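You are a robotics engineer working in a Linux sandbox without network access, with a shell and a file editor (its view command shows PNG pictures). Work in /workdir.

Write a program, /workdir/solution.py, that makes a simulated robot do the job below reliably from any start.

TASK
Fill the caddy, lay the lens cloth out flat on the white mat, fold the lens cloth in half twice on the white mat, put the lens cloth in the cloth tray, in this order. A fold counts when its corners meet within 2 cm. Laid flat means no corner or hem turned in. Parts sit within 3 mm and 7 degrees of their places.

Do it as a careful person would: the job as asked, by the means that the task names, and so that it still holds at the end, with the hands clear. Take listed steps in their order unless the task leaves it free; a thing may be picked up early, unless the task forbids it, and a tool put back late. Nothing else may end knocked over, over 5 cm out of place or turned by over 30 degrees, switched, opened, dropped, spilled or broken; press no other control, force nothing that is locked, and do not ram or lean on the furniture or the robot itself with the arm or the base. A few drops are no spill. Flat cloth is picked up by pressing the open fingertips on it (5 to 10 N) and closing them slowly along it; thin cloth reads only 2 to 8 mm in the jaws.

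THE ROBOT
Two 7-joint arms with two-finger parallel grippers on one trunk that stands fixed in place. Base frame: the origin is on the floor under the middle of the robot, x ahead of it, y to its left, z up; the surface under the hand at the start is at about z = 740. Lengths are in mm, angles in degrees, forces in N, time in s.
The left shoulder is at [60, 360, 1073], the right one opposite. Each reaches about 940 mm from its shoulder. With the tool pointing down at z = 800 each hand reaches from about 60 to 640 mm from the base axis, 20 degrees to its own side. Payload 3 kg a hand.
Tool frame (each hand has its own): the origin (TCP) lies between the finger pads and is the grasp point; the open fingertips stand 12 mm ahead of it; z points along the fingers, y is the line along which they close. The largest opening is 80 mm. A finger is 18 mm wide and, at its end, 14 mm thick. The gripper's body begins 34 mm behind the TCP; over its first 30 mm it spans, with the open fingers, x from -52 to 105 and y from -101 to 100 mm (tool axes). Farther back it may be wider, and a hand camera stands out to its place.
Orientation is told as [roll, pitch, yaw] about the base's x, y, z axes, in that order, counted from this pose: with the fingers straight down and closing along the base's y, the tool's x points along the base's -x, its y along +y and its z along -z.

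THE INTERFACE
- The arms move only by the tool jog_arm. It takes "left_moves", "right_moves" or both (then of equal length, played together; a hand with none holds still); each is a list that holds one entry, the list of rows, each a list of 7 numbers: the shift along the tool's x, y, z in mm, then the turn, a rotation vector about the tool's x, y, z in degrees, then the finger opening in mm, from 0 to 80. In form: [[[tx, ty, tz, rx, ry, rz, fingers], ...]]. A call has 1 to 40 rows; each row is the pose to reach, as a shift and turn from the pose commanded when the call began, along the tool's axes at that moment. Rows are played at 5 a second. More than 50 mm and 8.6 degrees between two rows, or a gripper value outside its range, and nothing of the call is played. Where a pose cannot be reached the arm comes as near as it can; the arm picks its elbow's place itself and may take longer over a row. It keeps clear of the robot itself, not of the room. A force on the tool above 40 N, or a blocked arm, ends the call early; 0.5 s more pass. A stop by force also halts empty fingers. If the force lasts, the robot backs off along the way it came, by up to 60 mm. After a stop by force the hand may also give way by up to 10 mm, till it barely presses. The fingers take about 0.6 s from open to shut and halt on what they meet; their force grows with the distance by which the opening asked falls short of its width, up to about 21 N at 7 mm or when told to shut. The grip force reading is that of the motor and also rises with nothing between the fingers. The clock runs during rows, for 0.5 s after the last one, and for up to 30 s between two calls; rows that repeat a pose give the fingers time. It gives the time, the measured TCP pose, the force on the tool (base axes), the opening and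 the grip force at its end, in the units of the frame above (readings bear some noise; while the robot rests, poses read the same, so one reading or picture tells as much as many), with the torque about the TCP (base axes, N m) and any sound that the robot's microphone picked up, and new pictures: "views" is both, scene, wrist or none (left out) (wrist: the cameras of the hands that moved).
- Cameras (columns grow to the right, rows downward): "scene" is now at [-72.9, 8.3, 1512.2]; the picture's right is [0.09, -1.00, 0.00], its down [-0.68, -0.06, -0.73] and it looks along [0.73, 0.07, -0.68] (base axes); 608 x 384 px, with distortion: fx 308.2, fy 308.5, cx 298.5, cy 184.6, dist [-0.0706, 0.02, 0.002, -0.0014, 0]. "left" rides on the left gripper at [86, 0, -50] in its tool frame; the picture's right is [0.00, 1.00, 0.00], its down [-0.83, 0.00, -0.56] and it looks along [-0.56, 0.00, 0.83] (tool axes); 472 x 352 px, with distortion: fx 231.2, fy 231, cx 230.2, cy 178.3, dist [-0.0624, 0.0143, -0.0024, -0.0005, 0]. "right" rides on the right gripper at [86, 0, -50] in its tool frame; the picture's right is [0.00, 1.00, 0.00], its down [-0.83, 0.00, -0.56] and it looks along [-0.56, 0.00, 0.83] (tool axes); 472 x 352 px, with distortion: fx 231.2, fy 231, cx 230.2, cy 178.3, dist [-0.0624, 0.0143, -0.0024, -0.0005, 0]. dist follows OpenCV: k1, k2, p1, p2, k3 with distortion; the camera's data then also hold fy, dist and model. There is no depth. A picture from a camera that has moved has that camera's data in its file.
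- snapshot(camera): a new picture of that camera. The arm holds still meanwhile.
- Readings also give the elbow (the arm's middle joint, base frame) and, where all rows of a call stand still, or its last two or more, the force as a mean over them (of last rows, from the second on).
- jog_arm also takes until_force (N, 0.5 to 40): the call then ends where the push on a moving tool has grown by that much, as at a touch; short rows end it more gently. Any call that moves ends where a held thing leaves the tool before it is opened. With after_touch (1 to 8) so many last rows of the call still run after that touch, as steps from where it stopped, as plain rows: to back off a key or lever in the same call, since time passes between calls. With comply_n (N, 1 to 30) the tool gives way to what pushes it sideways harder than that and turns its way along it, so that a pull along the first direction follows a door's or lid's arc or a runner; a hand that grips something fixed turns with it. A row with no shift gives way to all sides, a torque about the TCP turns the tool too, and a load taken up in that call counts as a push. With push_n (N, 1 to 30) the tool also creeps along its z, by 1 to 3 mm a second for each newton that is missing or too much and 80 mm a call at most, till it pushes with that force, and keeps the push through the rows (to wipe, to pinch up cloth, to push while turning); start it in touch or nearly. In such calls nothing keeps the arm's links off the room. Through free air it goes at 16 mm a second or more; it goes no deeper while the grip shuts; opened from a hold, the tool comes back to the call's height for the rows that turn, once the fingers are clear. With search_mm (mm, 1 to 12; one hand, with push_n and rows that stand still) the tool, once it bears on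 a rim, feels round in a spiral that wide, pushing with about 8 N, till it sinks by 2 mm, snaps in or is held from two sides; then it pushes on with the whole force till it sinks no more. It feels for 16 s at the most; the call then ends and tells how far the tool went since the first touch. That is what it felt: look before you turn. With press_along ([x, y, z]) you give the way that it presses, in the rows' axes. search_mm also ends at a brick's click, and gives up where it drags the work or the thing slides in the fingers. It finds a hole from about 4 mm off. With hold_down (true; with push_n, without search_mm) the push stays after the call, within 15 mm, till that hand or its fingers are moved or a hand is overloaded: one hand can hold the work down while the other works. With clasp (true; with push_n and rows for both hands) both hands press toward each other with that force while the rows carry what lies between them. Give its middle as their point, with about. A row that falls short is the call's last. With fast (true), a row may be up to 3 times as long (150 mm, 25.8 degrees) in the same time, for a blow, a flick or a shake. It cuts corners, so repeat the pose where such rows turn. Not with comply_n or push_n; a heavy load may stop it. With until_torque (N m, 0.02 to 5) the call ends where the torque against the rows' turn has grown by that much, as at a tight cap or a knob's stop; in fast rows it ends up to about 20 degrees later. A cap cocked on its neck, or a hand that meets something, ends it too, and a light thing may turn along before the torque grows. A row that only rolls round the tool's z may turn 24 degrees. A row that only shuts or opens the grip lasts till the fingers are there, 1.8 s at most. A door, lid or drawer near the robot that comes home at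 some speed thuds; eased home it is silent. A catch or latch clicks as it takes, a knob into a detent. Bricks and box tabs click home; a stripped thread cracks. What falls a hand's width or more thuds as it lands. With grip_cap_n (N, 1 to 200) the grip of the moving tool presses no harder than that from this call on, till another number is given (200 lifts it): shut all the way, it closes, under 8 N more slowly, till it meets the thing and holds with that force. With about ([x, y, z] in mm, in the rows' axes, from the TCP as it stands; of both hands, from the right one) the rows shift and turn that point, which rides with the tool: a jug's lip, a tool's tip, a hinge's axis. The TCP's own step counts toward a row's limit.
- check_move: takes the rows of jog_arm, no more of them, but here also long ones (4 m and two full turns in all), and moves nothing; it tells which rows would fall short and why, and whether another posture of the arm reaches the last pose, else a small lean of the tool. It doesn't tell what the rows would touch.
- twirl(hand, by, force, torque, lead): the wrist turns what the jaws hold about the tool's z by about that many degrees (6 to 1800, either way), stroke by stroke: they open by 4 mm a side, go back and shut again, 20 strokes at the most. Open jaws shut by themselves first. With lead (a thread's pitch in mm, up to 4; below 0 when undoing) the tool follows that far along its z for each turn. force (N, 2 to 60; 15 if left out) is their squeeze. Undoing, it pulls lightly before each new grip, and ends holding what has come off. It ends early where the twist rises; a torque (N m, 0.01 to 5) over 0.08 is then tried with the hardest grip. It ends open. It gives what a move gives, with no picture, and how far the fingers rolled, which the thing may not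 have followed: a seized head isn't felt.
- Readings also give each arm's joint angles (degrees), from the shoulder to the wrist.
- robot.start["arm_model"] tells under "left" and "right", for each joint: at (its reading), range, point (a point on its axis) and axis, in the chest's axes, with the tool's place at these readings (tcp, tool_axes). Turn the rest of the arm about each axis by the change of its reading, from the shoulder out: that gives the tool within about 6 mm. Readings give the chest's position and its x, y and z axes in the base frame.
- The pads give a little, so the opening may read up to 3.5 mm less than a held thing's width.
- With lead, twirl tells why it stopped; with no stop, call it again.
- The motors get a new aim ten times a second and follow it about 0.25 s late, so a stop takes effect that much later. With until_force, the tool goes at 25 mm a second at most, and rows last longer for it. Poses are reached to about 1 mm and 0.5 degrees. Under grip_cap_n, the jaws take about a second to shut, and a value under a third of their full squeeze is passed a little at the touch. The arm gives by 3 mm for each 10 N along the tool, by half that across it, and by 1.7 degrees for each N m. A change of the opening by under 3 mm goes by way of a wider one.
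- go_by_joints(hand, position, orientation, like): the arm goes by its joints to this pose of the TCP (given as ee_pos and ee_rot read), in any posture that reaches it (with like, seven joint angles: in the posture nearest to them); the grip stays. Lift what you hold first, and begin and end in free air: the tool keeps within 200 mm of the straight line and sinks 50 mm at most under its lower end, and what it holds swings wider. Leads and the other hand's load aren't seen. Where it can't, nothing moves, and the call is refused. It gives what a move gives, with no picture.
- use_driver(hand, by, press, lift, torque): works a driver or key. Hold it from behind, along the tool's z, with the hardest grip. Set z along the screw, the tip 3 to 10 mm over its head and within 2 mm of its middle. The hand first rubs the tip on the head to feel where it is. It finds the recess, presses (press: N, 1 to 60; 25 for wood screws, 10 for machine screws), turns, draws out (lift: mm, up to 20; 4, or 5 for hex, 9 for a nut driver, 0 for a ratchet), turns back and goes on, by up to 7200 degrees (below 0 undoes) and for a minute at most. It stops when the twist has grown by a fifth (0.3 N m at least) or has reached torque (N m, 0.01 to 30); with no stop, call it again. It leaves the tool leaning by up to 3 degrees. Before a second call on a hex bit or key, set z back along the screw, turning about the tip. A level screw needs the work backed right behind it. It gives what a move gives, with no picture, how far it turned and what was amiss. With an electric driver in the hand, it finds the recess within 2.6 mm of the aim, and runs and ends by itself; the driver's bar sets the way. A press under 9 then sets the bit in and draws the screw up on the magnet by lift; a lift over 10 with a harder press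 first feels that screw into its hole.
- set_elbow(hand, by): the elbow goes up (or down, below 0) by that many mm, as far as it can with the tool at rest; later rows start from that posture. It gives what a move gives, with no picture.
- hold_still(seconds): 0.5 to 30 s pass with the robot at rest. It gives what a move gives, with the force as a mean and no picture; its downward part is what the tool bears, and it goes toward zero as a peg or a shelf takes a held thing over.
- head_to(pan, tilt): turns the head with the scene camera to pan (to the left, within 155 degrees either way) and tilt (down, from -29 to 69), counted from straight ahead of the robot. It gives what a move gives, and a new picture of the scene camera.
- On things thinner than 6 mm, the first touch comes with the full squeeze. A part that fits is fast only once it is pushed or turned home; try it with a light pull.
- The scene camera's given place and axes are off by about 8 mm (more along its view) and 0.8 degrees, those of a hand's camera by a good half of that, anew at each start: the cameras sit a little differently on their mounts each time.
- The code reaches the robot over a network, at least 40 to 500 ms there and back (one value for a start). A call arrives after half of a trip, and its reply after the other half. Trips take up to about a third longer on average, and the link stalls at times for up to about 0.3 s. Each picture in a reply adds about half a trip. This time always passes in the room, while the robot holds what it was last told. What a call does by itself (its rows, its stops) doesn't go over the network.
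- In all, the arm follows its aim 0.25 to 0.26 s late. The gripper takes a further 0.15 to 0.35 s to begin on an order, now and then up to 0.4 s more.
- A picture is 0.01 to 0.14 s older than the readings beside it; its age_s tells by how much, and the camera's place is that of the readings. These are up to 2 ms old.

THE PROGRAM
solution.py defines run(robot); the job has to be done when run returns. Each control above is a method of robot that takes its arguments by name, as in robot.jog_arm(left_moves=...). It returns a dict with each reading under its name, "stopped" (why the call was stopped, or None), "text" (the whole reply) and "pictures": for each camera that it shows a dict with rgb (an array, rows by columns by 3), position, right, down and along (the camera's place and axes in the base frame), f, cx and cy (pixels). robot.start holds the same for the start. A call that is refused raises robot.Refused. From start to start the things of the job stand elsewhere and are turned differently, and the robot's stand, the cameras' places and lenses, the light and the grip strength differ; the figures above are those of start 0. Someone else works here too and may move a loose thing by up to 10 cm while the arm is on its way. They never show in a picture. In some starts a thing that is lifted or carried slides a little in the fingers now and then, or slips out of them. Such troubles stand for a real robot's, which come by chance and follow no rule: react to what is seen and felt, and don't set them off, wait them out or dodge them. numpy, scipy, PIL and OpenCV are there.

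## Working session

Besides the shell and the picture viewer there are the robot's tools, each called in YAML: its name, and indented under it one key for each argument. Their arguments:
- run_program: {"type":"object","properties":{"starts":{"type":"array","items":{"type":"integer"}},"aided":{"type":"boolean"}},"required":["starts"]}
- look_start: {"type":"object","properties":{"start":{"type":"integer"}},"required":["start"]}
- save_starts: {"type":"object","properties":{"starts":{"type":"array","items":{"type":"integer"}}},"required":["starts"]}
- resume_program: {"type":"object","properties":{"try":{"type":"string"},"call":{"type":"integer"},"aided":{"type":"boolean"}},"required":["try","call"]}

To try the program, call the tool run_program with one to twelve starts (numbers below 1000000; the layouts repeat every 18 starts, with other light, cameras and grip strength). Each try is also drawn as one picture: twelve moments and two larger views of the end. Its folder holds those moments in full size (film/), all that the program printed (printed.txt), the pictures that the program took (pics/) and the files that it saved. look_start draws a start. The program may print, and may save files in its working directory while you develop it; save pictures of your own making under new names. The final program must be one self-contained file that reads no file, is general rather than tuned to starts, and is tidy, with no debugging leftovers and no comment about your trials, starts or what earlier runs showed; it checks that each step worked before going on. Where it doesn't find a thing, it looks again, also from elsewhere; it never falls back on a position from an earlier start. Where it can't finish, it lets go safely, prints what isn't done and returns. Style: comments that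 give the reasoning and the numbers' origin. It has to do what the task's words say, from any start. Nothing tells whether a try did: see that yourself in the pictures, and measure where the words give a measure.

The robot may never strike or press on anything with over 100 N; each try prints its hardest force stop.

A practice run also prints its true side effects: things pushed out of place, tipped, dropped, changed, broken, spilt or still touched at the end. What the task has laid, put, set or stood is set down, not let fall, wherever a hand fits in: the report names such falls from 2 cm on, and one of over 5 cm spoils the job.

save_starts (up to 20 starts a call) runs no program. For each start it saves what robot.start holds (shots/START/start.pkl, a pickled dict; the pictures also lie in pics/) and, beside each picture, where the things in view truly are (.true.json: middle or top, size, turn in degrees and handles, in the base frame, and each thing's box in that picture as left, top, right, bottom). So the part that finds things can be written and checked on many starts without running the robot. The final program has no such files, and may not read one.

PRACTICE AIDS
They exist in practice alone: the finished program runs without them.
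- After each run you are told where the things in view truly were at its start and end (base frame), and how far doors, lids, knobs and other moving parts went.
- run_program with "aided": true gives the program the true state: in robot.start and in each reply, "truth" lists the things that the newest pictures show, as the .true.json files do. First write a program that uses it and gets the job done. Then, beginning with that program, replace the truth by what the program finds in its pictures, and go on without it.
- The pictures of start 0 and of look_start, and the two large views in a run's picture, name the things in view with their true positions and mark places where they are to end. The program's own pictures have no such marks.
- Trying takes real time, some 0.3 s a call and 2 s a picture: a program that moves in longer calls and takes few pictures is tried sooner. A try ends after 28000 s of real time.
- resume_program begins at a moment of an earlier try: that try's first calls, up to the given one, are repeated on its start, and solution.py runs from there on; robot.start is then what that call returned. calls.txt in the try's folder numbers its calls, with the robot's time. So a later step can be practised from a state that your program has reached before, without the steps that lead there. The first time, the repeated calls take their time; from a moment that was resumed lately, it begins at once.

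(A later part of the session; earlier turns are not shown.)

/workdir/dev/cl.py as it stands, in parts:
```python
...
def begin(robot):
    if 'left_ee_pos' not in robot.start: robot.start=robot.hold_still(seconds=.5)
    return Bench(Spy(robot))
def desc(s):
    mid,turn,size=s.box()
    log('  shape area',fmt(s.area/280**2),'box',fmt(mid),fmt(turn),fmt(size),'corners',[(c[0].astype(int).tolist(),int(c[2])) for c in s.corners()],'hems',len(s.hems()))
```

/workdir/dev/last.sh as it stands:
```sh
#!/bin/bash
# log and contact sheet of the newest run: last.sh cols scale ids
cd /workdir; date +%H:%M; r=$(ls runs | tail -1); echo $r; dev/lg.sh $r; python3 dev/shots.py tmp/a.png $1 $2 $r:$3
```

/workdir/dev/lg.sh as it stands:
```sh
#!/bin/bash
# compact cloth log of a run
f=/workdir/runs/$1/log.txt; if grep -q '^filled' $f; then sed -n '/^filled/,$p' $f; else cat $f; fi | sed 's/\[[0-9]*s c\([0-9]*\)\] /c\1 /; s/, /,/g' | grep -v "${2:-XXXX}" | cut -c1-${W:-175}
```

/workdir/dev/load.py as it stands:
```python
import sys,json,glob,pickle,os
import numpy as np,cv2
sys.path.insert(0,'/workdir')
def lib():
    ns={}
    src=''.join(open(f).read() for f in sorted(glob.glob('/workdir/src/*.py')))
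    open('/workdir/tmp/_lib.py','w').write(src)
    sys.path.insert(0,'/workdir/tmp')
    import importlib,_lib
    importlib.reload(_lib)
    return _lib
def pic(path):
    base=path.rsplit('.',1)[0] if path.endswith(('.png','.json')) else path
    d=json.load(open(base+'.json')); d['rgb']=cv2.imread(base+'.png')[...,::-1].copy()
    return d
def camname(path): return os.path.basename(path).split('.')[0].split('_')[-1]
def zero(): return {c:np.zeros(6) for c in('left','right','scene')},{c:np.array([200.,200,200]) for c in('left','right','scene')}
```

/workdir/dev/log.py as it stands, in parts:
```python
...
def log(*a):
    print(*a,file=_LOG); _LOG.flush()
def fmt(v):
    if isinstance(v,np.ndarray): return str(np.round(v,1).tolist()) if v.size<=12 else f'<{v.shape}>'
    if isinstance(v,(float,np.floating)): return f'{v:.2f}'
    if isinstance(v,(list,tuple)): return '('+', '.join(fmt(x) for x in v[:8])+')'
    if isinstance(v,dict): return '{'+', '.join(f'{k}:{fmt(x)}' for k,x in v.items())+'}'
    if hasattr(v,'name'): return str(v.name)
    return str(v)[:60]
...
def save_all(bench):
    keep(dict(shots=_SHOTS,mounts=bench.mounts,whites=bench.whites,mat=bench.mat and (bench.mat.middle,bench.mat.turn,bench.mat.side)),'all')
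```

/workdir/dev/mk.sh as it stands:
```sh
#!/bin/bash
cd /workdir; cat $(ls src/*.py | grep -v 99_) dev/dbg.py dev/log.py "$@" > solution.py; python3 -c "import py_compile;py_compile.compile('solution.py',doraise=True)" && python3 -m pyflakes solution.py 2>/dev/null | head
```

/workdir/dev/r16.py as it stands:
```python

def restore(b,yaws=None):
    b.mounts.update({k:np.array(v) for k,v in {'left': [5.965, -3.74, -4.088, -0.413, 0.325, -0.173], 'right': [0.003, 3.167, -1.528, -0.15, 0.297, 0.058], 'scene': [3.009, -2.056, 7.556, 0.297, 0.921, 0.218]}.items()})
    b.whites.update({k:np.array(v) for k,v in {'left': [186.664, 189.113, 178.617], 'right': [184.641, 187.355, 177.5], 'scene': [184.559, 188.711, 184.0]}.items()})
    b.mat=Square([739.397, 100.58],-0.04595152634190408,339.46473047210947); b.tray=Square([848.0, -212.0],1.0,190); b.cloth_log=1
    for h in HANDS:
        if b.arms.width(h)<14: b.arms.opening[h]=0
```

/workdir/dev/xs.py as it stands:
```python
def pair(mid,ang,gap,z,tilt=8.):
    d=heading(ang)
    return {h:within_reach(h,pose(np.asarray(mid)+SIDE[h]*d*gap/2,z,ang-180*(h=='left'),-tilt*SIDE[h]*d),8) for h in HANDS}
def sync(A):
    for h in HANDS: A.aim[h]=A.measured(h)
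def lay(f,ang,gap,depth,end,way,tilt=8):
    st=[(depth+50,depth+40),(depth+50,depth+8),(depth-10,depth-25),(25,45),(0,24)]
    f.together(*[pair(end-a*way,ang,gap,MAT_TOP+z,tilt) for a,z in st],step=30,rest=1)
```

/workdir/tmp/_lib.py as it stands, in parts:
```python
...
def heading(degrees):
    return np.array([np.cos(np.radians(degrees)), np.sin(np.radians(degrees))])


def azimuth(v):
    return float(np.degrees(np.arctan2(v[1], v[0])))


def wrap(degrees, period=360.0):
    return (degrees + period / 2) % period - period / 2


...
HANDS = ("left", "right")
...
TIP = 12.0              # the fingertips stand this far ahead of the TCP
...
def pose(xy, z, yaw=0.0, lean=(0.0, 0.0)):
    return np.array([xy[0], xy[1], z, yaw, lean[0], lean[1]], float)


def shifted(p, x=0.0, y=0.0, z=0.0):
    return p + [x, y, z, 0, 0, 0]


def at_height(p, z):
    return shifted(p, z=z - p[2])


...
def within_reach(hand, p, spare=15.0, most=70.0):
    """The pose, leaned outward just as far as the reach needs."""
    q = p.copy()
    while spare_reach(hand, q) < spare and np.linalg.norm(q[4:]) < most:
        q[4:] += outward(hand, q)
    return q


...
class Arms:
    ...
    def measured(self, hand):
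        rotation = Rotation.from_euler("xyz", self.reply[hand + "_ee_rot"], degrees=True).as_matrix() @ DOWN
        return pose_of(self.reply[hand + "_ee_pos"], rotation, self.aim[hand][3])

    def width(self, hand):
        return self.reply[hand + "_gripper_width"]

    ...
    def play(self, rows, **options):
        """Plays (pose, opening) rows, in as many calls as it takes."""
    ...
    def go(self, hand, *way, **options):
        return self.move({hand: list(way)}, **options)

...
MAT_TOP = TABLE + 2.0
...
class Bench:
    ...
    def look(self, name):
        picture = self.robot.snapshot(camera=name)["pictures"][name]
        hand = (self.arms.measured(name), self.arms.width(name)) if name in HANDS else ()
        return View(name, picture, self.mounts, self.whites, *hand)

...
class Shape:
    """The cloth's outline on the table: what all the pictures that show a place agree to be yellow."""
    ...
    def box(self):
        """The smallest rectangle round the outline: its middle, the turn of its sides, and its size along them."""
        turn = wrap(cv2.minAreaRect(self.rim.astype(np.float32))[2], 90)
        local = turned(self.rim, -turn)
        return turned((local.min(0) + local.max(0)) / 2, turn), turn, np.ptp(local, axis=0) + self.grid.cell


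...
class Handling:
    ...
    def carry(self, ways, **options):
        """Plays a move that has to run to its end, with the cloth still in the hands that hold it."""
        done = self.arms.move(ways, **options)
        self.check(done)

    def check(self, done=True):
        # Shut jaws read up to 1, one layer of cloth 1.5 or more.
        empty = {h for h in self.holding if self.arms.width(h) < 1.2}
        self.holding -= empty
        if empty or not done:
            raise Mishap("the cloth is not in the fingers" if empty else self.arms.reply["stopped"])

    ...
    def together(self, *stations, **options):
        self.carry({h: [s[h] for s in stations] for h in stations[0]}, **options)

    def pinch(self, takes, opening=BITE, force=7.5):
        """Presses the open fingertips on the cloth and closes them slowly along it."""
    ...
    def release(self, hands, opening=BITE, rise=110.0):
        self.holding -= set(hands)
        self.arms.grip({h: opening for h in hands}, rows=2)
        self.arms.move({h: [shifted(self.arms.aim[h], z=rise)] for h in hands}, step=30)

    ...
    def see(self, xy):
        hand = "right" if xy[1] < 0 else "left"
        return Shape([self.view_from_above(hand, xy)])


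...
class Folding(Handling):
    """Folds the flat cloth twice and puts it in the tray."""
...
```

```bash
cd /workdir && cat src/20_view.py src/30_mat.py src/50_bench.py
```

```text
# ------------------------------------------------------------------------------------------- pictures

TABLE = 740.0           # the task's figure for the work surface
MAT_TOP = TABLE + 2.0
HAND_CAMERA = np.array([86.0, 0.0, -50.0])      # the task's figures, in the tool's axes

# Hue, its tolerance, least and most saturation, least and most brightness, with the mat as white. The hues were
# read from pictures of the things; they stay within 3 degrees under all lights.
COLOURS = {
    "red": (3, 12, 0.45, 1, 0.15, 9), "orange": (29, 8, 0.55, 1, 0.2, 9), "yellow": (47, 9, 0.42, 1, 0.16, 9),
    "green": (136, 20, 0.27, 1, 0.14, 0.7), "blue": (218, 12, 0.42, 1, 0.22, 9), "dark": (0, 180, 0, 1, 0.01, 0.3),
    "white": (0, 180, 0, 0.14, 0.4, 9), "grey": (0, 180, 0, 0.11, 0.2, 9), "table": (138, 40, 0.12, 0.4, 0.2, 9),
}


def is_colour(rgb, name):
    hsv = cv2.cvtColor(np.ascontiguousarray(rgb, np.float32).reshape(-1, 1, 3), cv2.COLOR_RGB2HSV)
    hue, saturation, brightness = np.moveaxis(hsv.reshape(np.shape(rgb)), -1, 0)
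    middle, tolerance, pale, rich, dim, bright = COLOURS[name]
    return ((abs(wrap(hue - middle)) <= tolerance) & (pale <= saturation) & (saturation <= rich)
            & (dim <= brightness) & (brightness <= bright))


class View:
    """A picture with its camera. mounts[name] is that camera's true place on its mount: a shift and a turn
    in the camera's own axes, found by calibrate(). whites[name] is how that camera shows the white mat."""

    def __init__(self, name, picture, mounts, whites, tool=None, opening=80.0):
        self.name, self.mounts, self.whites = name, mounts, whites
        self.tool, self.opening, self.masks = tool, opening, {}
        self.raw = np.asarray(picture["rgb"], np.float32)
        self.size = self.raw.shape[1::-1]
        self.given_place = np.array(picture["position"], float)
        # A hand camera's place is told with a standing error of up to 1 mm, which the resting tool's reading lacks.
        if tool is not None and dist(tool[:3] + axes(tool) @ HAND_CAMERA, self.given_place) < 2.5:
            self.given_place = tool[:3] + axes(tool) @ HAND_CAMERA
        given = np.array([picture["right"], picture["down"], picture["along"]], float).T
        self.given_axes = Rotation.from_matrix(given).as_matrix()
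        self.focal = np.array([picture["f"], picture.get("fy", picture["f"])], float)
        self.centre = np.array([picture["cx"], picture["cy"]], float)
        self.lens = np.array(picture.get("dist", np.zeros(5)), float)

    @property
    def place(self):
        return self.given_place + self.given_axes @ self.mounts[self.name][:3]

    @property
    def axes(self):
        return self.given_axes @ Rotation.from_rotvec(self.mounts[self.name][3:], degrees=True).as_matrix()

    @property
    def rgb(self):
        """Colours with the mat's white as 1, which takes out the camera's cast and brightness."""
        return self.raw / self.whites[self.name]

    def mask(self, colour):
        """1 where the picture has that colour. "clear" is where the hand's own fingers hide nothing."""
        if colour not in self.masks:
            found = self._clear() if colour == "clear" else is_colour(self.rgb, colour)
            self.masks[colour] = found.astype(np.float32)
        return self.masks[colour]

    def _clear(self):
        clear = np.zeros(self.raw.shape[:2], np.uint8)
        clear[2:-2, 2:-2] = 1
        for sign, (near, far) in itertools.product((-1, 1), zip(FINGER, FINGER[1:])) if self.tool is not None else ():
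            block = [(x, sign * (self.opening / 2 + y), z) for z, half, inner, outer in (near, far)
                     for x in (-half - 1, half + 1) for y in (inner - 1, outer + 1)]
            corners = self.pixels(self.tool[:3] + np.array(block) @ axes(self.tool).T)
            cv2.fillConvexPoly(clear, cv2.convexHull(np.round(corners[corners[:, 0] > -999]).astype(np.int32)), 0)
        return clear

    def pixels(self, points):
        """Where points show; those behind the camera or far outside its field go to (-1000, -1000)."""
        q = (np.asarray(points, float) - self.place) @ self.axes
        x, y = (q[..., i] / np.maximum(q[..., 2], 1e-3) for i in (0, 1))
        r2 = x * x + y * y
        seen = (q[..., 2] > 1) & (r2 < 3.0)
        x, y, r2 = x * seen, y * seen, r2 * seen
        k1, k2, p1, p2, k3 = self.lens
        gain = 1 + r2 * (k1 + r2 * (k2 + r2 * k3))
        bent = np.stack([x * gain + 2 * p1 * x * y + p2 * (r2 + 2 * x * x),
                         y * gain + 2 * p2 * x * y + p1 * (r2 + 2 * y * y)], -1)
        return np.where(seen[..., None], bent * self.focal + self.centre, -1000.0)

    def rays(self, pixels):
        pixels = np.asarray(pixels, float)
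        flat = cv2.undistortPointsIter(((pixels - self.centre) / self.focal).reshape(-1, 1, 2), np.eye(3), self.lens,
                                       None, None, (cv2.TERM_CRITERIA_COUNT, 20, 0)).reshape(-1, 2)
        return (np.c_[flat, np.ones(len(flat))] @ self.axes.T).reshape(pixels.shape[:-1] + (3,))

    def on_plane(self, pixels, z):
        rays = self.rays(pixels)
        return self.place + rays * ((z - self.place[2]) / rays[..., 2:])

    def inside(self, pixels, margin=1.0):
        return np.all((pixels >= margin) & (pixels <= np.array(self.size) - 1 - margin), -1)


def sample(image, pixels):
    """Values of an image between its pixels; 0 outside it."""
    flat = np.asarray(pixels, np.float32).reshape(-1, 2)
    width = 1000        # OpenCV takes maps of under 32767 rows and columns
    padded = np.zeros(((len(flat) // width + 1) * width, 2), np.float32)
    padded[:len(flat)] = flat
    out = cv2.remap(np.asarray(image, np.float32), padded.reshape(-1, width, 2), None, cv2.INTER_LINEAR)
    return out.reshape((-1,) + image.shape[2:])[:len(flat)].reshape(np.shape(pixels)[:-1] + image.shape[2:])


def lifted(xy, z):
    xy = np.asarray(xy, float)
    return np.concatenate([xy, np.broadcast_to(z, xy.shape[:-1])[..., None]], -1)


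class Grid:
    """A map of the table: rows along x, columns along y."""

    def __init__(self, low, high, cell):
        self.low, self.cell = np.array(low, float), cell
        self.xy = np.stack(np.meshgrid(np.arange(low[0], high[0], cell), np.arange(low[1], high[1], cell),
                                       indexing="ij"), -1)

    def place(self, row_column):
        return self.low + np.asarray(row_column, float) * self.cell

    def value(self, image, xy):
        return sample(image, ((np.asarray(xy) - self.low) / self.cell)[..., ::-1])

    def of(self, view, image, z=MAT_TOP):
        return sample(image, view.pixels(lifted(self.xy, z)))

    def share(self, views, colour, z=MAT_TOP):
        """In what share of the pictures that show a place it has that colour; 0 where none shows it."""
        hits, shown = 0.0, 0.0
        for view in views:
            pixels = view.pixels(lifted(self.xy, z))
            hits += sample(view.mask(colour) * view.mask("clear"), pixels)
            shown += sample(view.mask("clear"), pixels)
        return hits / np.maximum(shown, 1)

    def mean_at(self, image, offsets):
        """For each place, the mean of the map at these offsets from it."""
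        cells = np.round(np.asarray(offsets) / self.cell).astype(int)
        size = np.abs(cells).max()
        kernel = np.zeros((2 * size + 1,) * 2, np.float32)
        np.add.at(kernel, tuple((cells + size).T), 1 / len(cells))
        return cv2.filter2D(image.astype(np.float32), -1, kernel, borderType=cv2.BORDER_REPLICATE)

    def peak(self, image):
        return float(image.max()), self.place(np.unravel_index(image.argmax(), image.shape))


def turned(points, degrees):
    """Points, flat or in space, turned about the vertical."""
    points = np.array(points, float)
    points[..., :2] = points[..., :2] @ np.array([heading(degrees), heading(degrees + 90)])
    return points


def spread(*spans):
    """All combinations of the steps; each span is (most, step) and runs from -most to most."""
    return np.array(list(itertools.product(*[np.arange(-most, most + step / 2, step) for most, step in spans])))


# ------------------------------------------------------------------ the mat, the cameras and the tray

MAT_SIDE = 340.0        # as measured in the hand cameras' pictures; calibrate() fits it anew


class Square:
    """A square on the table: its middle, the turn of its sides and their length."""

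    def __init__(self, middle, turn, side):
        self.middle, self.turn, self.side = np.array(middle[:2], float), float(turn), float(side)

    def at(self, ahead, left):
        return self.middle + np.multiply.outer(ahead, heading(self.turn)) + np.multiply.outer(
            left, heading(self.turn + 90))

    def local(self, xy):
        return (np.asarray(xy)[..., :2] - self.middle) @ np.array([heading(self.turn), heading(self.turn + 90)]).T

    def beyond(self, xy):
        """How far points lie outside the square; below 0 they are inside."""
        return np.abs(self.local(xy)).max(-1) - self.side / 2


def find_mat(views):
    """The bright square with green table all round it, roughly; None if the pictures show none."""
    grid = Grid((350, -900), (1150, 900), 5.0)
    shown = sum(grid.of(v, v.mask("clear")) for v in views)
    # Red tells the mat from the table whatever the cast is: the table has under half of the mat's red.
    red = sum(grid.of(v, np.log(v.raw[..., 0] + 10) * v.mask("clear")) for v in views) / np.maximum(shown, 1)
    along = np.arange(-150, 151, 15)
    red[shown < 0.9] = np.median(red[shown >= 0.9])
    best = (0.25, None)
    for turn in range(-45, 45, 5):
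        steps = []
        for out in heading(turn + 90 * np.arange(4)).T:
            edge = out * MAT_SIDE / 2 + np.outer(along, left_of(out))
            steps.append(grid.mean_at(red, edge - 14 * out) - grid.mean_at(red, edge + 14 * out))
        score, middle = grid.peak((np.min(steps, 0) + np.mean(steps, 0)) / 2 * (shown > 0.9))
        if score > best[0]:
            best = (score, Square(middle, turn, MAT_SIDE))
    return best[1]


def mat_white(views, mat):
    """The colour of the bare mat: the bright half of what the pictures show of it."""
    spots = mat.at(*np.meshgrid(*[np.linspace(-140, 140, 15)] * 2)).reshape(-1, 2)
    colours = np.concatenate([sample(v.raw, v.pixels(lifted(spots, MAT_TOP))) for v in views])
    colours = colours[colours.min(1) > 0]
    return np.median(colours[colours.min(1) >= np.median(colours.min(1))], 0)


def mat_edge_points(view, mat, reach):
    """Where the picture goes from mat to table, sought within reach of the mat's supposed edges.
    Gives (side, pixel, mm per pixel, height of the edge) for each find."""
    found, rgb = [], view.rgb
    for side in range(4):
        out = heading(mat.turn + 90 * side)
        edge = mat.middle + out * mat.side / 2
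        # Seen from outside, the mat's thin flank shows as part of it.
        z = MAT_TOP - 1.0 * ((view.place[:2] - edge) @ out > 0)
        for along in np.linspace(-0.47, 0.47, 32) * mat.side:
            spot = edge + along * left_of(out)
            ends = view.pixels(lifted([spot, spot + out], z))
            if not view.inside(ends, 2).all():
                continue
            scale = 1 / dist(*ends)
            # Four samples a pixel; the step from mat to table is spread over 2.5 pixels either way.
            span, across = 10, np.arange(-reach - 3 * scale, reach + 3 * scale, scale / 4)
            pixels = view.pixels(lifted(spot + np.outer(across, out), z))
            colours = sample(rgb, pixels)
            fall = -np.gradient(ndimage.gaussian_filter1d(colours[:, 0], 2))
            peak = int(np.argmax(fall))
            if not view.inside(pixels).all() or not span <= peak < len(across) - span:
                continue
            inner, outer = colours[peak - span], colours[peak + span]
            if inner.min() > 0.65 and is_colour(outer, "table") and outer[0] < 0.7 * inner[0]:
                weights = np.maximum(fall[peak - span:peak + span + 1] - 0.2 * fall[peak], 0)
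                found.append((side, weights @ pixels[peak - span:peak + span + 1] / weights.sum(), scale, z))
    return found


def calibrate(views, rough):
    """Fits the mat and the cameras' places on their mounts so that all pictures agree about the mat's edges.

    A hand camera's error turns with the hand while the mat stays, so pictures at different yaw tell them apart.
    rough[name] is where that camera seems to show the mat. Gives the mat, or None if the fit is poor.
    """
    mounts, names = views[0].mounts, sorted({v.name for v in views})
    # The task's figures for how far the cameras are off, as the prior.
    doubt = np.concatenate([[10, 10, 14, 0.8, 0.8, 0.8] if n == "scene" else [5, 5, 7, 0.5, 0.5, 0.5] for n in names])

    def apply(x):
        for i, name in enumerate(names):
            mounts[name] = x[4 + 6 * i:10 + 6 * i]
        return Square(x[:2], x[2], x[3])

    def misfit(x, finds):
        square, errors = apply(x), []
        for view, (sides, pixels, scales, heights) in finds:
            offsets = view.on_plane(pixels, heights[:, None])[:, :2] - square.middle
            errors.append((np.sum(offsets * heading(square.turn + 90 * sides).T, 1) - square.side / 2) / scales)
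        return np.concatenate(errors + [0.3 * x[4:] / doubt, [0.1 * (x[3] - MAT_SIDE)]])

    x = np.concatenate([[*rough["left"].middle, rough["left"].turn, MAT_SIDE], np.zeros(len(doubt))])
    for reach in (25, 12, 6, 4):
        mat = apply(x)
        finds = [(v, mat_edge_points(v, rough[v.name] if reach > 20 else mat, reach)) for v in views]
        finds = [(v, [np.array(column) for column in zip(*f)]) for v, f in finds if len(f) > 8]
        if len(finds) < len(views) - 1:
            break
        fit = least_squares(misfit, x, args=(finds,), loss="soft_l1", f_scale=0.3, x_scale="jac", max_nfev=40)
        x = fit.x
    else:
        # Good fits leave a tenth of a pixel, and no camera much farther off than the task says.
        if np.median(np.abs(fit.fun)) < 0.4 and np.all(np.abs(x[4:]) < 4 * doubt):
            return apply(x)
    apply(0 * x)
    return None


TRAY_SIDE, TRAY_FLOOR, TRAY_RIM = 190.0, TABLE + 4.0, TABLE + 20.0      # as measured in the pictures


def find_tray(views):
    """The blue square, to a few mm; None if the pictures show none."""
    grid = Grid((500, -800), (1150, 800), 4.0)
    blue = grid.share(views, "blue", TRAY_RIM - 6)
    edge = np.concatenate([turned(np.c_[np.ones(17), np.linspace(-0.8, 0.8, 17)], a) for a in range(0, 360, 90)])
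    fits = [(*grid.peak(grid.mean_at(blue, turned(edge * (TRAY_SIDE / 2 - 6), a))
                        - grid.mean_at(blue, turned(edge * (TRAY_SIDE / 2 + 12), a))), a) for a in range(-45, 45, 2)]
    score, middle, turn = max(fits, key=lambda f: f[0])
    return Square(middle, turn, TRAY_SIDE) if score > 0.45 else None


# ------------------------------------------------------------------------------------------ the bench

class Bench:
    """What all steps share: the arms, the cameras, the mat and the tray."""

    def __init__(self, robot):
        self.robot, self.arms = robot, Arms(robot)
        self.mounts = {name: np.zeros(6) for name in (*HANDS, "scene")}
        self.whites = {name: np.full(3, 200.0) for name in self.mounts}
        self.mat, self.tray, self.first_views = None, None, []

    def look(self, name):
        picture = self.robot.snapshot(camera=name)["pictures"][name]
        hand = (self.arms.measured(name), self.arms.width(name)) if name in HANDS else ()
        return View(name, picture, self.mounts, self.whites, *hand)

    def rest_pose(self, hand):
        """Beside the table's front corner, where the arm hides nothing from the head."""
        return pose((400, 650 * SIDE[hand]), 1050)

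    def park(self, *hands):
        self.arms.move({h: [at_height(self.arms.aim[h], max(self.arms.aim[h][2], 950)), self.rest_pose(h)]
                        for h in hands})

    def ground(self, xy):
        return MAT_TOP if self.mat.beyond(xy) < 0 else TABLE

    def survey(self):
        """Finds the mat, and learns from it where the cameras truly sit and how they show white."""
        self.arms.move({h: [(self.rest_pose(h), 80)] for h in HANDS})
        for head in (None, (0, 43), (30, 43), (-30, 43)):
            if head:
                self.robot.head_to(pan=head[0], tilt=head[1])
            scene = self.look("scene")
            from_head = find_mat([scene])
            if from_head is None:
                continue
            views = [scene] + self.mat_views(from_head)
            from_hands = find_mat(views[1:])
            if from_hands is not None:
                for name in self.whites:
                    self.whites[name] = mat_white([v for v in views if v.name == name], from_hands)
                self.mat = calibrate(views, {"scene": from_head, "left": from_hands, "right": from_hands})
                self.tray = find_tray(views)
                if self.mat is not None and self.tray is not None:
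                    self.first_views = views
                    return
            self.park(*HANDS)
        raise Trouble("the white mat and the tray were not found")

    def mat_views(self, mat):
        """Each hand looks at the mat from its side and from the front; the left, which needs the finest aim for
        the caddy, looks across it the other way too."""
        def over(hand, ahead, aside, z, yaw):
            return within_reach(hand, pose(mat.middle + [ahead, aside * SIDE[hand]], z, yaw * SIDE[hand]))

        views = []
        for place in ((-80, 190, 970, -90), (-140, 220, 1000, 0)):
            self.arms.move({h: [over(h, *place)] for h in HANDS}, rest=4)
            views += [self.look(h) for h in HANDS]
        across = over("left", -50, 40, 960, 75 + azimuth(outward("left", mat.middle)))
        self.arms.move({"left": [across], "right": [self.rest_pose("right")]}, rest=4)
        return views + [self.look("left")]
```

```bash
cd /workdir && for f in dev/x8.py dev/x9.py dev/x10.py; do echo "#### $f"; cat $f; done; ls runs | tail -14; grep -l "def shovel" runs/*/*.py 2>/dev/null | tail -3; ls runs/$(ls runs | tail -5 | head -1)
```

```text
#### dev/x8.py
D=22
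def run(robot):
    b=begin(robot); A=b.arms; restore(b)
    try:
        f=Folding(b)
        s=Shape([b.look('left')]); desc(s)
        middle, turn, size = s.box()
        hand='right'
        A.go('left',(pose((600,330),900,-90,(0,-40)),80))
        take=pose(middle-(size[0]/2-D)*heading(turn),f.TOUCH,turn)
        f.pinch({hand:take},opening=64,force=9); b.look('right')
        f.carry({hand:[shifted(A.aim[hand],z=70)]},step=20,rest=1); b.look('right'); b.look('left')
        f.carry({hand:[shifted(A.aim[hand],x=50,z=140)]},step=20,rest=3); b.look('right'); b.look('left')
        at=lambda y,z: pose((680,y),MAT_TOP+z)
        f.carry({hand:[at(150,215),at(150,185),at(100,140),at(20,45),at(-10,24)]},step=20,rest=1); b.look('right')
        f.release([hand],50,60); b.look('right')
        s=f.see(b.mat.middle-[50,0]); desc(s); log('fold2',_CLOCK)
    except (Trouble,Mishap) as e: print('TROUBLE',e); b.look('left'); b.look('right')
    finally: save_all(b); print(round(time.time()-_T0))
#### dev/x9.py
def unpinch(f,hand,opening,force=5):
    A=f.arms; f.holding.discard(hand); p=at_height(A.aim[hand],A.aim[hand][2])
    A.play({hand:[(p,w) for w in list(np.arange(6,opening,6))+[opening]*2]},push_n=force)
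    A.go(hand,shifted(A.aim[hand],z=30))
def run(robot):
    b=begin(robot); A=b.arms; restore(b)
    try:
        f=Folding(b)
        s=Shape([b.look('left')]); desc(s)
        middle, turn, size = s.box()
        hand='right'
        A.go('left',(pose((480,480),1030,-20),80))
        for dx,dy,op,F,lean in ((0,0,64,18,0),(0,0,64,30,0),(70-4,0,64,9,0),(70+3,0,64,9,-12),(-70+3,0,64,9,0),(-70-2,0,64,9,12)):
            take=pose(middle+[dx,dy],f.TOUCH,turn,(lean,0))
            try: f.pinch({hand:take},opening=op,force=F)
            except Mishap as e: log(e)
            b.look('right'); unpinch(f,hand,op)
        s=f.see(b.mat.middle-[50,0]); desc(s)
    except (Trouble,Mishap) as e: print('TROUBLE',e); b.look('left'); b.look('right')
    finally: save_all(b); print(round(time.time()-_T0))
#### dev/x10.py
def run(robot):
    b=begin(robot); A=b.arms; restore(b)
    try:
        f=Folding(b)
        s=Shape([b.look('left')]); desc(s)
        middle, turn, size = s.box()
        u=heading(turn+90); hand='left'
        p=shovel(f,hand,middle-size[1]/2*u,u)
        d=(p[:2]-middle)@u
        at=lambda a,z: within_reach(hand,pose(middle+a*u,MAT_TOP+z))
        f.carry({hand:[at(d+10,45),at(d+45,85),at(0,100),at(-d-40,65),at(-d-3,30)]},step=15,rest=1); b.look(hand)
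        f.release([hand],50,90); b.look(hand)
        s=f.see(middle); desc(s); log('rough',_CLOCK)
        A.go('left',(pose((480,480),1030,-20),80)); hand='right'
        middle, turn, size = s.box(); u=heading(turn+90)
        p=shovel(f,hand,middle-size[1]/2*u,u); b.look(hand)
        end=np.array([660.,30])
        at=lambda a,z: within_reach(hand,pose(end+a*u,MAT_TOP+z))
        f.carry({hand:[shifted(A.aim[hand],*(30*u),z=70),at(135,150)]},step=20,rest=3); b.look(hand)
        f.carry({hand:[at(135,105),at(90,75),at(25,35),at(0,26)]},step=15,rest=1); b.look(hand)
        f.release([hand],50,90); b.look(hand)
        s=f.see(end); desc(s); log('fold2',_CLOCK)
    except (Trouble,Mishap) as e: print('TROUBLE',e); b.look('left'); b.look('right')
    finally: save_all(b); print(round(time.time()-_T0))
028_start16
029_start16
030_start16
031_start16
032_start16
033_start16
034_start16
035_start16
036_start16
037_start16
038_start16
039_start16
040_start16
041_start16
runs/036_start16/solution.py
runs/037_start16/solution.py
runs/038_start16/solution.py
all.pkl
calls.txt
film
film.png
log.txt
pics
printed.txt
solution.py
```

```bash
cd /workdir && sed -n '/def shovel/,/^def run/p' runs/038_start16/solution.py; cat dev/x11.py; W=200 dev/lg.sh 037_start16 | tail -22; python3 dev/shots.py tmp/a.png 3 0.9 037_start16:0-8
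```

```text
def shovel(f,hand,edge,inward,opening=56.,force=5.5,lean=(3.5,3.5),out=7,yaw=None,still=1.0):
    A=f.arms
    take=within_reach(hand,pose(edge+(opening/2-out)*inward,f.TOUCH,wrap(azimuth(inward)+90,180) if yaw is None else yaw,lean[0]*inward),8)
    f.together({hand:(at_height(take,810),opening)},{hand:shifted(take,z=7)},step=40)
    ws=[opening]*6+list(np.arange(opening-4,0,-4))+[0,0,0]
    p=A.aim[hand]; lag=[opening]+ws[:-1]
    done=A.play({hand:[(p+[*(inward*(opening-l)/2*still),0,0,*(inward*(lean[1]-lean[0])*(1-l/opening))],w) for w,l in zip(ws,lag)]},push_n=force)
    f.holding.add(hand); log('shovel',fmt(A.measured(hand)),A.width(hand)); f.check(done)
    return A.measured(hand)
def run(robot):
SETS=[dict(opening=64,lean=(.8,.8),force=12),dict(opening=64,lean=(0,0),force=12),dict(opening=52,lean=(.8,.8),force=12),dict(opening=78,lean=(.8,.8),force=12)]
def run(robot):
    b=begin(robot); A=b.arms; restore(b)
    try:
        f=Folding(b); hand='left'
        s=Shape([b.look('left')]); sg=1
        for k in SETS:
            log(k); middle, turn, size = s.box(); u=sg*heading(turn+90)
            p=shovel(f,hand,middle+size[1]/2*u,-u,**k); b.look(hand)
            u=np.array([0,sg]); end=np.array([660.,100])+104*u
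            at=lambda a,z: within_reach(hand,pose(end+a*u,MAT_TOP+z))
            f.carry({hand:[shifted(A.aim[hand],*(-30*u),100),at(-150,290)]},step=25,rest=3); b.look(hand)
            f.carry({hand:[at(-280,280),at(-280,250),at(-220,220),at(-60,100),at(0,26)]},step=25,rest=1); b.look(hand)
            f.release([hand],50,90)
            s=f.see(np.array([660.,100])); sg=-sg
    except (Trouble,Mishap) as e: print('TROUBLE',e); b.look('left'); b.look('right')
    finally: save_all(b); print(round(time.time()-_T0))
c15 shot 5 left own [[692,-23,743],[701,-22,775],[701,235,743],[711,230,743]] top 775.0 open 0.44
   c16 off left [660.0,146.0,1032.0,0.0,0.0,0.0] [-1.1,5.1,-6.8,0.2,-0.3,-0.0] [32.6,17.8,-14.9,102.2,5.3,61.0,16.0]
c17 shot 6 left own [[696,124,1009],[703,118,1038],[715,136,773],[707,134,771]] top 1041.0 open 0.07
   c18 off left [660.0,-4.0,768.0,0.0,0.0,0.0] [-0.7,6.6,-7.5,0.2,-0.3,0.3] [38.6,51.9,-9.1,87.7,10.7,41.7,25.0]
c19 shot 7 left own [[702,-20,743],[705,-26,758],[719,246,743],[707,246,743]] top 774.0 open 0.47
c23 shot 8 left own [[704,-23,743],[715,-28,752],[719,246,743],[707,246,743]] top 768.0 open 0.49
{'opening': 52,'lean': (0.8,0.8),'force': 12}
   c24 off left [655.8,234.7,763.0,0.7,0.0,-0.8] [-2.3,5.5,-6.9,0.3,-0.4,0.2] [24.6,40.7,-12.6,111.7,18.1,29.7,0.1]
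shovel [655.8,215.9,755.9,1.2,-0.1,-0.7] 2.0
c26 shot 9 left own [[705,-29,743],[719,-22,743],[709,234,759],[706,245,743]] top 761.0 open 0.48
c28 shot 10 left own [[681,43,743],[639,77,762],[716,40,1001],[693,51,864]] top 1029.0 open 0.14
c30 shot 11 left own [[660,-13,743],[632,-14,743],[717,198,745],[664,74,743]] top 777.0 open 0.41
c34 shot 12 left own [[660,-13,743],[632,-14,743],[717,199,743],[664,74,743]] top 778.0 open 0.43
{'opening': 78,'lean': (0.8,0.8),'force': 12}
shovel [648.2,-13.1,756.6,4.6,0.2,0.4] 2.8
c37 shot 13 left own [[658,0,742],[626,-16,748],[716,199,743],[664,74,743]] top 775.0 open 0.37
   c38 off left [660.0,146.0,1032.0,0.0,0.0,0.0] [0.2,3.8,-9.3,0.1,-0.6,0.3] [31.5,18.4,-13.6,101.6,4.7,61.3,16.4]
c39 shot 14 left own [[667,144,992],[637,149,1014],[643,142,770],[623,112,834]] top 1035.0 open 0.14
   c40 off left [660.0,-4.0,768.0,0.0,0.0,0.0] [-1.9,5.9,-7.8,0.2,-0.6,0.6] [37.9,51.9,-8.2,87.5,9.4,42.0,25.9]
c41 shot 15 left own [[665,18,742],[635,1,752],[607,247,748],[615,161,743]] top 772.0 open 0.35
   c44 off left [570.0,100.0,1030.0,0.0,0.0,0.0] [1.9,3.3,-6.3,0.2,-0.4,0.6] [40.9,7.5,-14.7,116.4,1.9,57.0,25.5]
c45 shot 16 left own [[666,18,743],[638,-1,752],[605,247,748],[615,161,743]] top 769.0 open 0.38
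```

View /workdir/tmp/a.png

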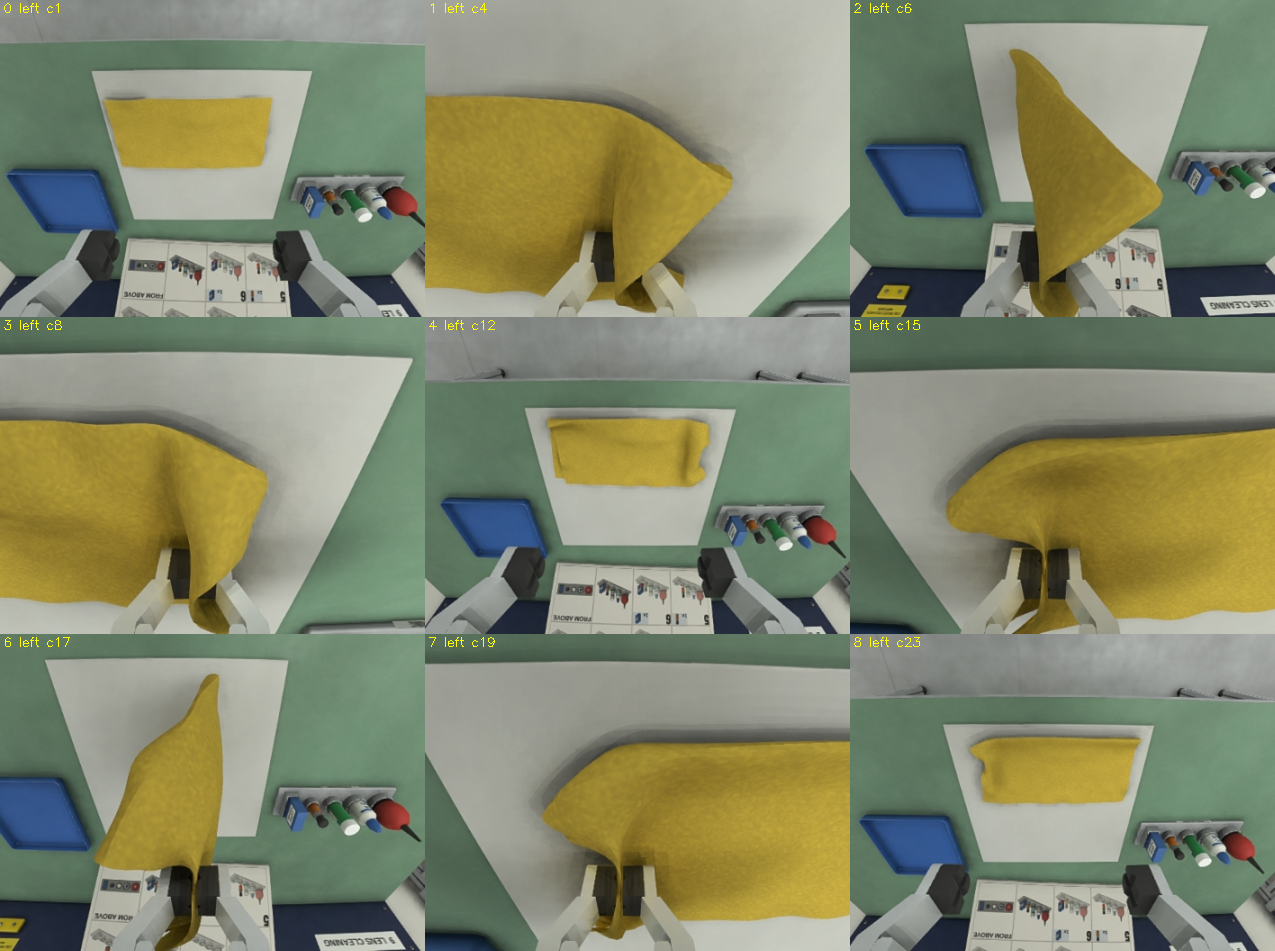

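```bash
cd /workdir && cat > dev/x14.py <<'E'
def run(robot):
    b=begin(robot); A=b.arms; restore(b)
    try:
        f=Folding(b)
        s=Shape([b.look('left')]); middle, turn, size = s.box()
        gap = size[1] - 2 * 22
        f.pinch(pair(middle,turn+90,gap,f.TOUCH,0),opening=62)
        f.together({h: shifted(A.aim[h], z=170) for h in HANDS}, step=25,rest=2); sync(A)
        ang=22; centre=np.array([700.,105]); way=heading(ang-90); end=centre+50*way; mid=end-180*way
        f.together(*[pair(middle+(mid-middle)*k/4,90+(ang-90)*k/4,gap,925,2*k) for k in (1,2,3,4)],step=25,turn=5,rest=3); b.look('right')
        lay(f,ang,gap,130,end,way,8); b.look('scene')
        f.release(HANDS, 40)
        s=f.see(centre); desc(s); log('fold1',_CLOCK)
    except (Trouble,Mishap) as e: print('TROUBLE',e); b.look('left'); b.look('right')
    finally: save_all(b); print(round(time.time()-_T0))
E
dev/mk.sh dev/cl.py dev/r16.py dev/xs.py dev/x14.py
```

```text
(no output)
```

resume_program:
  try: "030_start16"
  call: 165
  aided: true

```text
start 16: the program ran to its end; ended at 398 s after 12 calls; force stops 0; side effects: none; picture: runs/042_start16/film.png
truly, at the start (base frame, mm): air blower middle [692.0, 411.0, 794.0], turned -64.0 degrees; fluid bottle middle [668.0, 549.0, 782.0], turned -121.0 degrees; swab tube middle [655.0, 301.0, 780.0], turned 85.0 degrees; dust brush middle [741.0, 160.0, 775.0], turned 176.0 degrees; tissue pack middle [695.0, 341.0, 770.0], turned -177.0 degrees; lens cloth middle [609.0, -225.0, 757.0], its own corners [[692.0, -250.0, 741.0], [596.0, -316.0, 752.0], [563.0, -292.0, 741.0], [581.0, -95.0, 764.0]], 33% lying open; white mat top [740.0, 100.0, 742.0], turned -90.0 degrees; clean tray top [851.0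, -208.0, 744.0], turned -90.0 degrees; caddy middle [810.0, 415.0, 752.0], turned -90.0 degrees
truly, at the end (base frame, mm): air blower middle [810.0, 508.0, 802.0], turned -64.0 degrees; fluid bottle middle [809.0, 453.0, 790.0], turned -121.0 degrees; swab tube middle [809.0, 406.0, 788.0], turned 85.0 degrees; dust brush middle [810.0, 363.0, 781.0], turned 175.0 degrees; tissue pack middle [809.0, 321.0, 778.0], turned 180.0 degrees; lens cloth middle [701.0, 106.0, 744.0], its own corners [[548.0, 114.0, 746.0], [554.0, 102.0, 741.0], [804.0, 213.0, 743.0], [803.0, 215.0, 744.0]], 51% lying open; white mat top [740.0, 100.0, 742.0], turned -90.0 degrees; clean tray top [851.0, -208.0, 744.0], turned -90.0 degrees
81
```

```bash
cd /workdir && dev/last.sh 3 0.8 1-3; tail -3 runs/$(ls runs | tail -1)/calls.txt
```

```text
17:10
042_start16
c1 shot 0 left own [[573,-66,744],[852,-56,743],[839,218,743],[565,208,742]] top 747.0 open 1.0
c3 pinch l [703.6,195.9,755.5,-88.5,0.1,0.1] w2.1 F8.6 r [710.5,-42.2,755.7,91.7,-0.0,0.2] w1.7 F7.1
c6 shot 1 right own [[532,183,790],[539,152,795],[777,261,796],[764,268,794]] top 930.0 open 0.13
c8 shot 2 scene own [[548,114,745],[554,102,741],[804,213,743],[803,215,744]] top 773.0 open 0.48
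c12 shot 3 left own [[548,114,746],[554,102,741],[804,213,743],[803,215,744]] top 762.0 open 0.51
  shape area 0.49 box [702.3,103.9] 22.41 [278.9,147.7] corners [([608,-12],99),([856,90],92),([802,212],109),([550,114],99)] hems 2
fold1 [397.6,12]
175 392.1 s jog_arm
176 397.6 s jog_arm
177 397.8 s snapshot
```

View /workdir/tmp/a.png

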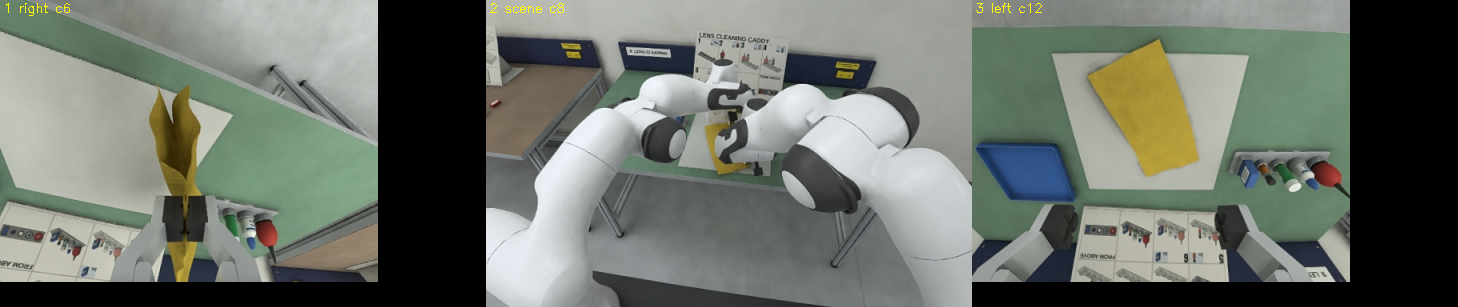

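```bash
cd /workdir && cat > dev/x15.py <<'E'
def run(robot):
    b=begin(robot); A=b.arms; restore(b)
    try:
        f=Folding(b)
        s=Shape([b.look('left')]); middle, turn, size = s.box()
        way=heading(turn-90); crease=np.percentile((s.points-middle)@way,98)+2.8; log('crease',crease)
        gap=126; mid=middle+(crease-5-gap/2)*way; ang=turn+90
        f.pinch(pair(mid,ang,gap,f.TOUCH,0),opening=62); b.look('left'); b.look('right')
        f.together({h: shifted(A.aim[h], z=50) for h in HANDS}, step=15,rest=2); sync(A); b.look('left')
        f.together({h: shifted(A.aim[h], z=120) for h in HANDS}, step=20,rest=3); b.look('left'); b.look('right')
        way=heading(turn); end=np.array([670.,80])+50*way
        lay(f,ang,gap,130,end,way,0); b.look('left')
        f.release(HANDS, 40)
        s=f.see(end); desc(s); log('fold2',_CLOCK)
    except (Trouble,Mishap) as e: print('TROUBLE',e); b.look('left'); b.look('right')
    finally: save_all(b); print(round(time.time()-_T0))
E
dev/mk.sh dev/cl.py dev/r16.py dev/xs.py dev/x15.py
```

```text
(no output)
```

resume_program:
  try: "042_start16"
  call: 177
  aided: true

```text
start 16: the program ran to its end; ended at 431 s after 16 calls; force stops 0; side effects: none; picture: runs/043_start16/film.png
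truly, at the start (base frame, mm): air blower middle [692.0, 411.0, 794.0], turned -64.0 degrees; fluid bottle middle [668.0, 549.0, 782.0], turned -121.0 degrees; swab tube middle [655.0, 301.0, 780.0], turned 85.0 degrees; dust brush middle [741.0, 160.0, 775.0], turned 176.0 degrees; tissue pack middle [695.0, 341.0, 770.0], turned -177.0 degrees; lens cloth middle [609.0, -225.0, 757.0], its own corners [[692.0, -250.0, 741.0], [596.0, -316.0, 752.0], [563.0, -292.0, 741.0], [581.0, -95.0, 764.0]], 33% lying open; white mat top [740.0, 100.0, 742.0], turned -90.0 degrees; clean tray top [851.0, -208.0, 744.0], turned -90.0 degrees; caddy middle [810.0, 415.0, 752.0], turned -90.0 degrees
truly, at the end (base frame, mm): air blower middle [810.0, 508.0, 802.0], turned -64.0 degrees; fluid bottle middle [809.0, 453.0, 790.0], turned -121.0 degrees; swab tube middle [809.0, 406.0, 788.0], turned 85.0 degrees; dust brush middle [810.0, 363.0, 781.0], turned 175.0 degrees; tissue pack middle [809.0, 321.0, 778.0], turned 180.0 degrees; lens cloth middle [562.0, 16.0, 768.0], its own corners [[517.0, 68.0, 727.0], [566.0, -16.0, 742.0], [617.0, 27.0, 743.0], [538.0, 92.0, 741.0]], 21% lying open; white mat top [740.0, 100.0, 742.0], turned -90.0 degrees; clean tray top [851.0, -208.0, 744.0], turned -90.0 degrees
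183
```

```bash
cd /workdir && dev/last.sh 4 0.75 1-8
```

```text
17:14
043_start16
c1 shot 0 left own [[548,114,746],[554,102,741],[804,213,743],[803,215,744]] top 762.0 open 0.51
crease 69.73879450078658
c3 pinch l [678.3,160.6,756.2,-67.9,0.1,0.1] w1.7 F7.0 r [726.5,43.1,755.7,112.5,0.4,-0.1] w1.7 F8.0
c4 shot 1 left own [[575,119,749],[556,94,741],[806,203,743],[781,203,744]] top 787.0 open 0.44
c5 shot 2 right own [[575,119,749],[556,94,741],[806,203,743],[781,204,744]] top 787.0 open 0.44
c7 shot 3 left own [[584,115,745],[565,92,743],[801,199,743],[774,201,743]] top 809.0 open 0.41
c9 shot 4 left own [[662,143,790],[682,40,743],[717,115,743],[687,163,789]] top 925.0 open 0.13
c10 shot 5 right own [[664,144,789],[682,40,743],[717,115,743],[687,163,789]] top 925.0 open 0.13
   c11 off left [692.4,157.2,766.0,-67.7,-0.0,0.0] [-157.4,-66.3,109.2,-0.2,-0.0,-0.2] [-37.7,44.5,69.1,124.1,-55.3,52.5,-2.4]
   c11 off right [740.1,40.6,766.0,112.3,0.0,-0.0] [-148.5,-61.3,103.1,0.1,-0.2,0.3] [35.0,29.3,-2.7,109.1,2.6,41.7,-81.7]
c12 shot 6 left own [[522,80,743],[566,-16,742],[618,26,743],[539,93,743]] top 879.0 open 0.13
c16 shot 7 left own [[517,68,727],[566,-16,742],[617,27,743],[538,92,741]] top 844.0 open 0.21
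  shape area 0.20 box [553.7,15.9] 32.47 [123.8,167.2] corners [([512,-32],140),([548,-80],103),([604,-50],142),([632,-12],138),([560,114],104),([514,78],143)] hems 0
fold2 [431.1,16]
```

View /workdir/tmp/a.png

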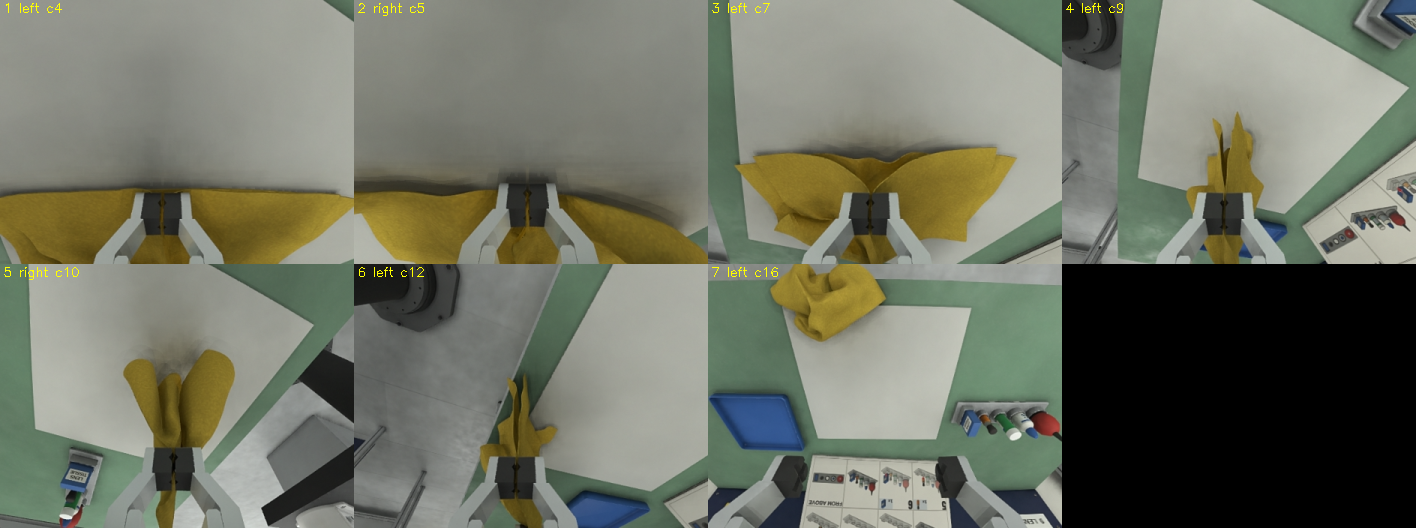

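```bash
cd /workdir && cat >> dev/xs.py <<'E'
def shovel(f,hand,edge,inward,opening=64.,force=12,lean=.5,out=7,yaw=None,still=1.0):
    A=f.arms
    take=within_reach(hand,pose(edge+(opening/2-out)*inward,f.TOUCH,wrap(azimuth(inward)+90,180) if yaw is None else yaw,lean*inward),8)
    f.together({hand:(at_height(take,810),opening)},step=40,rest=1); A.aim[hand]=A.measured(hand)
    f.together({hand:shifted(take,z=7)},step=40)
    ws=[opening]*6+list(np.arange(opening-4,0,-4))+[0,0,0]
    p=A.aim[hand]; lag=[opening]+ws[:-1]
    done=A.play({hand:[(p+[*(inward*(opening-l)/2*still),0,0,0,0],w) for w,l in zip(ws,lag)]},push_n=force)
    f.holding.add(hand); log('shovel',fmt(A.measured(hand)),A.width(hand)); f.check(done)
    return A.measured(hand)
def unpress(f,hand,z=12):
    A=f.arms; f.carry({hand:[shifted(A.aim[hand],z=z)]},rest=1); A.aim[hand]=A.measured(hand)
E
cat > dev/x16.py <<'E'
def run(robot):
    b=begin(robot); A=b.arms; restore(b)
    try:
        f=Folding(b); hand='left'
        s=Shape([b.look('left')]); middle, turn, size = s.box(); u=heading(turn+90)
        shovel(f,hand,middle+size[1]/2*u,-u); unpress(f,hand)
        u=np.array([0,1.]); E=np.array([665.,185])
        at=lambda a,z: within_reach(hand,pose(E+a*u,MAT_TOP+TIP+z))
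        f.carry({hand:[shifted(A.aim[hand],*(-30*u),100),at(30,262)]},step=25,rest=4); b.look(hand)
        f.carry({hand:[at(30,232),at(-30,200),at(-160,90)]},step=20,rest=1); b.look(hand)
        f.carry({hand:[at(-120,85),at(-80,55),at(-57,18)]},step=15,rest=1); b.look(hand)
        f.release([hand],50,90)
        s=f.see(E-70*u); desc(s); log('rough',_CLOCK)
        middle, turn, size = s.box(); u=-heading(turn+90)
        A.go('left',(pose((480,480),1030,-20),80)); hand='right'
        shovel(f,hand,middle+size[1]/2*u,-u); b.look(hand); unpress(f,hand)
        end=np.array([665.,60])
        at=lambda a,z: within_reach(hand,pose(end+a*u,MAT_TOP+TIP+z))
        f.carry({hand:[shifted(A.aim[hand],*(-20*u),z=60),at(-110,130)]},step=20,rest=3); b.look(hand)
        f.carry({hand:[at(-110,92),at(-60,60),at(-20,25),at(0,12)]},step=15,rest=1); b.look(hand)
        f.release([hand],50,90)
        s=f.see(end); desc(s); log('fold2',_CLOCK)
    except (Trouble,Mishap) as e: print('TROUBLE',e); b.look('left'); b.look('right')
    finally: save_all(b); print(round(time.time()-_T0))
E
dev/mk.sh dev/cl.py dev/r16.py dev/xs.py dev/x16.py
```

```text
(no output)
```

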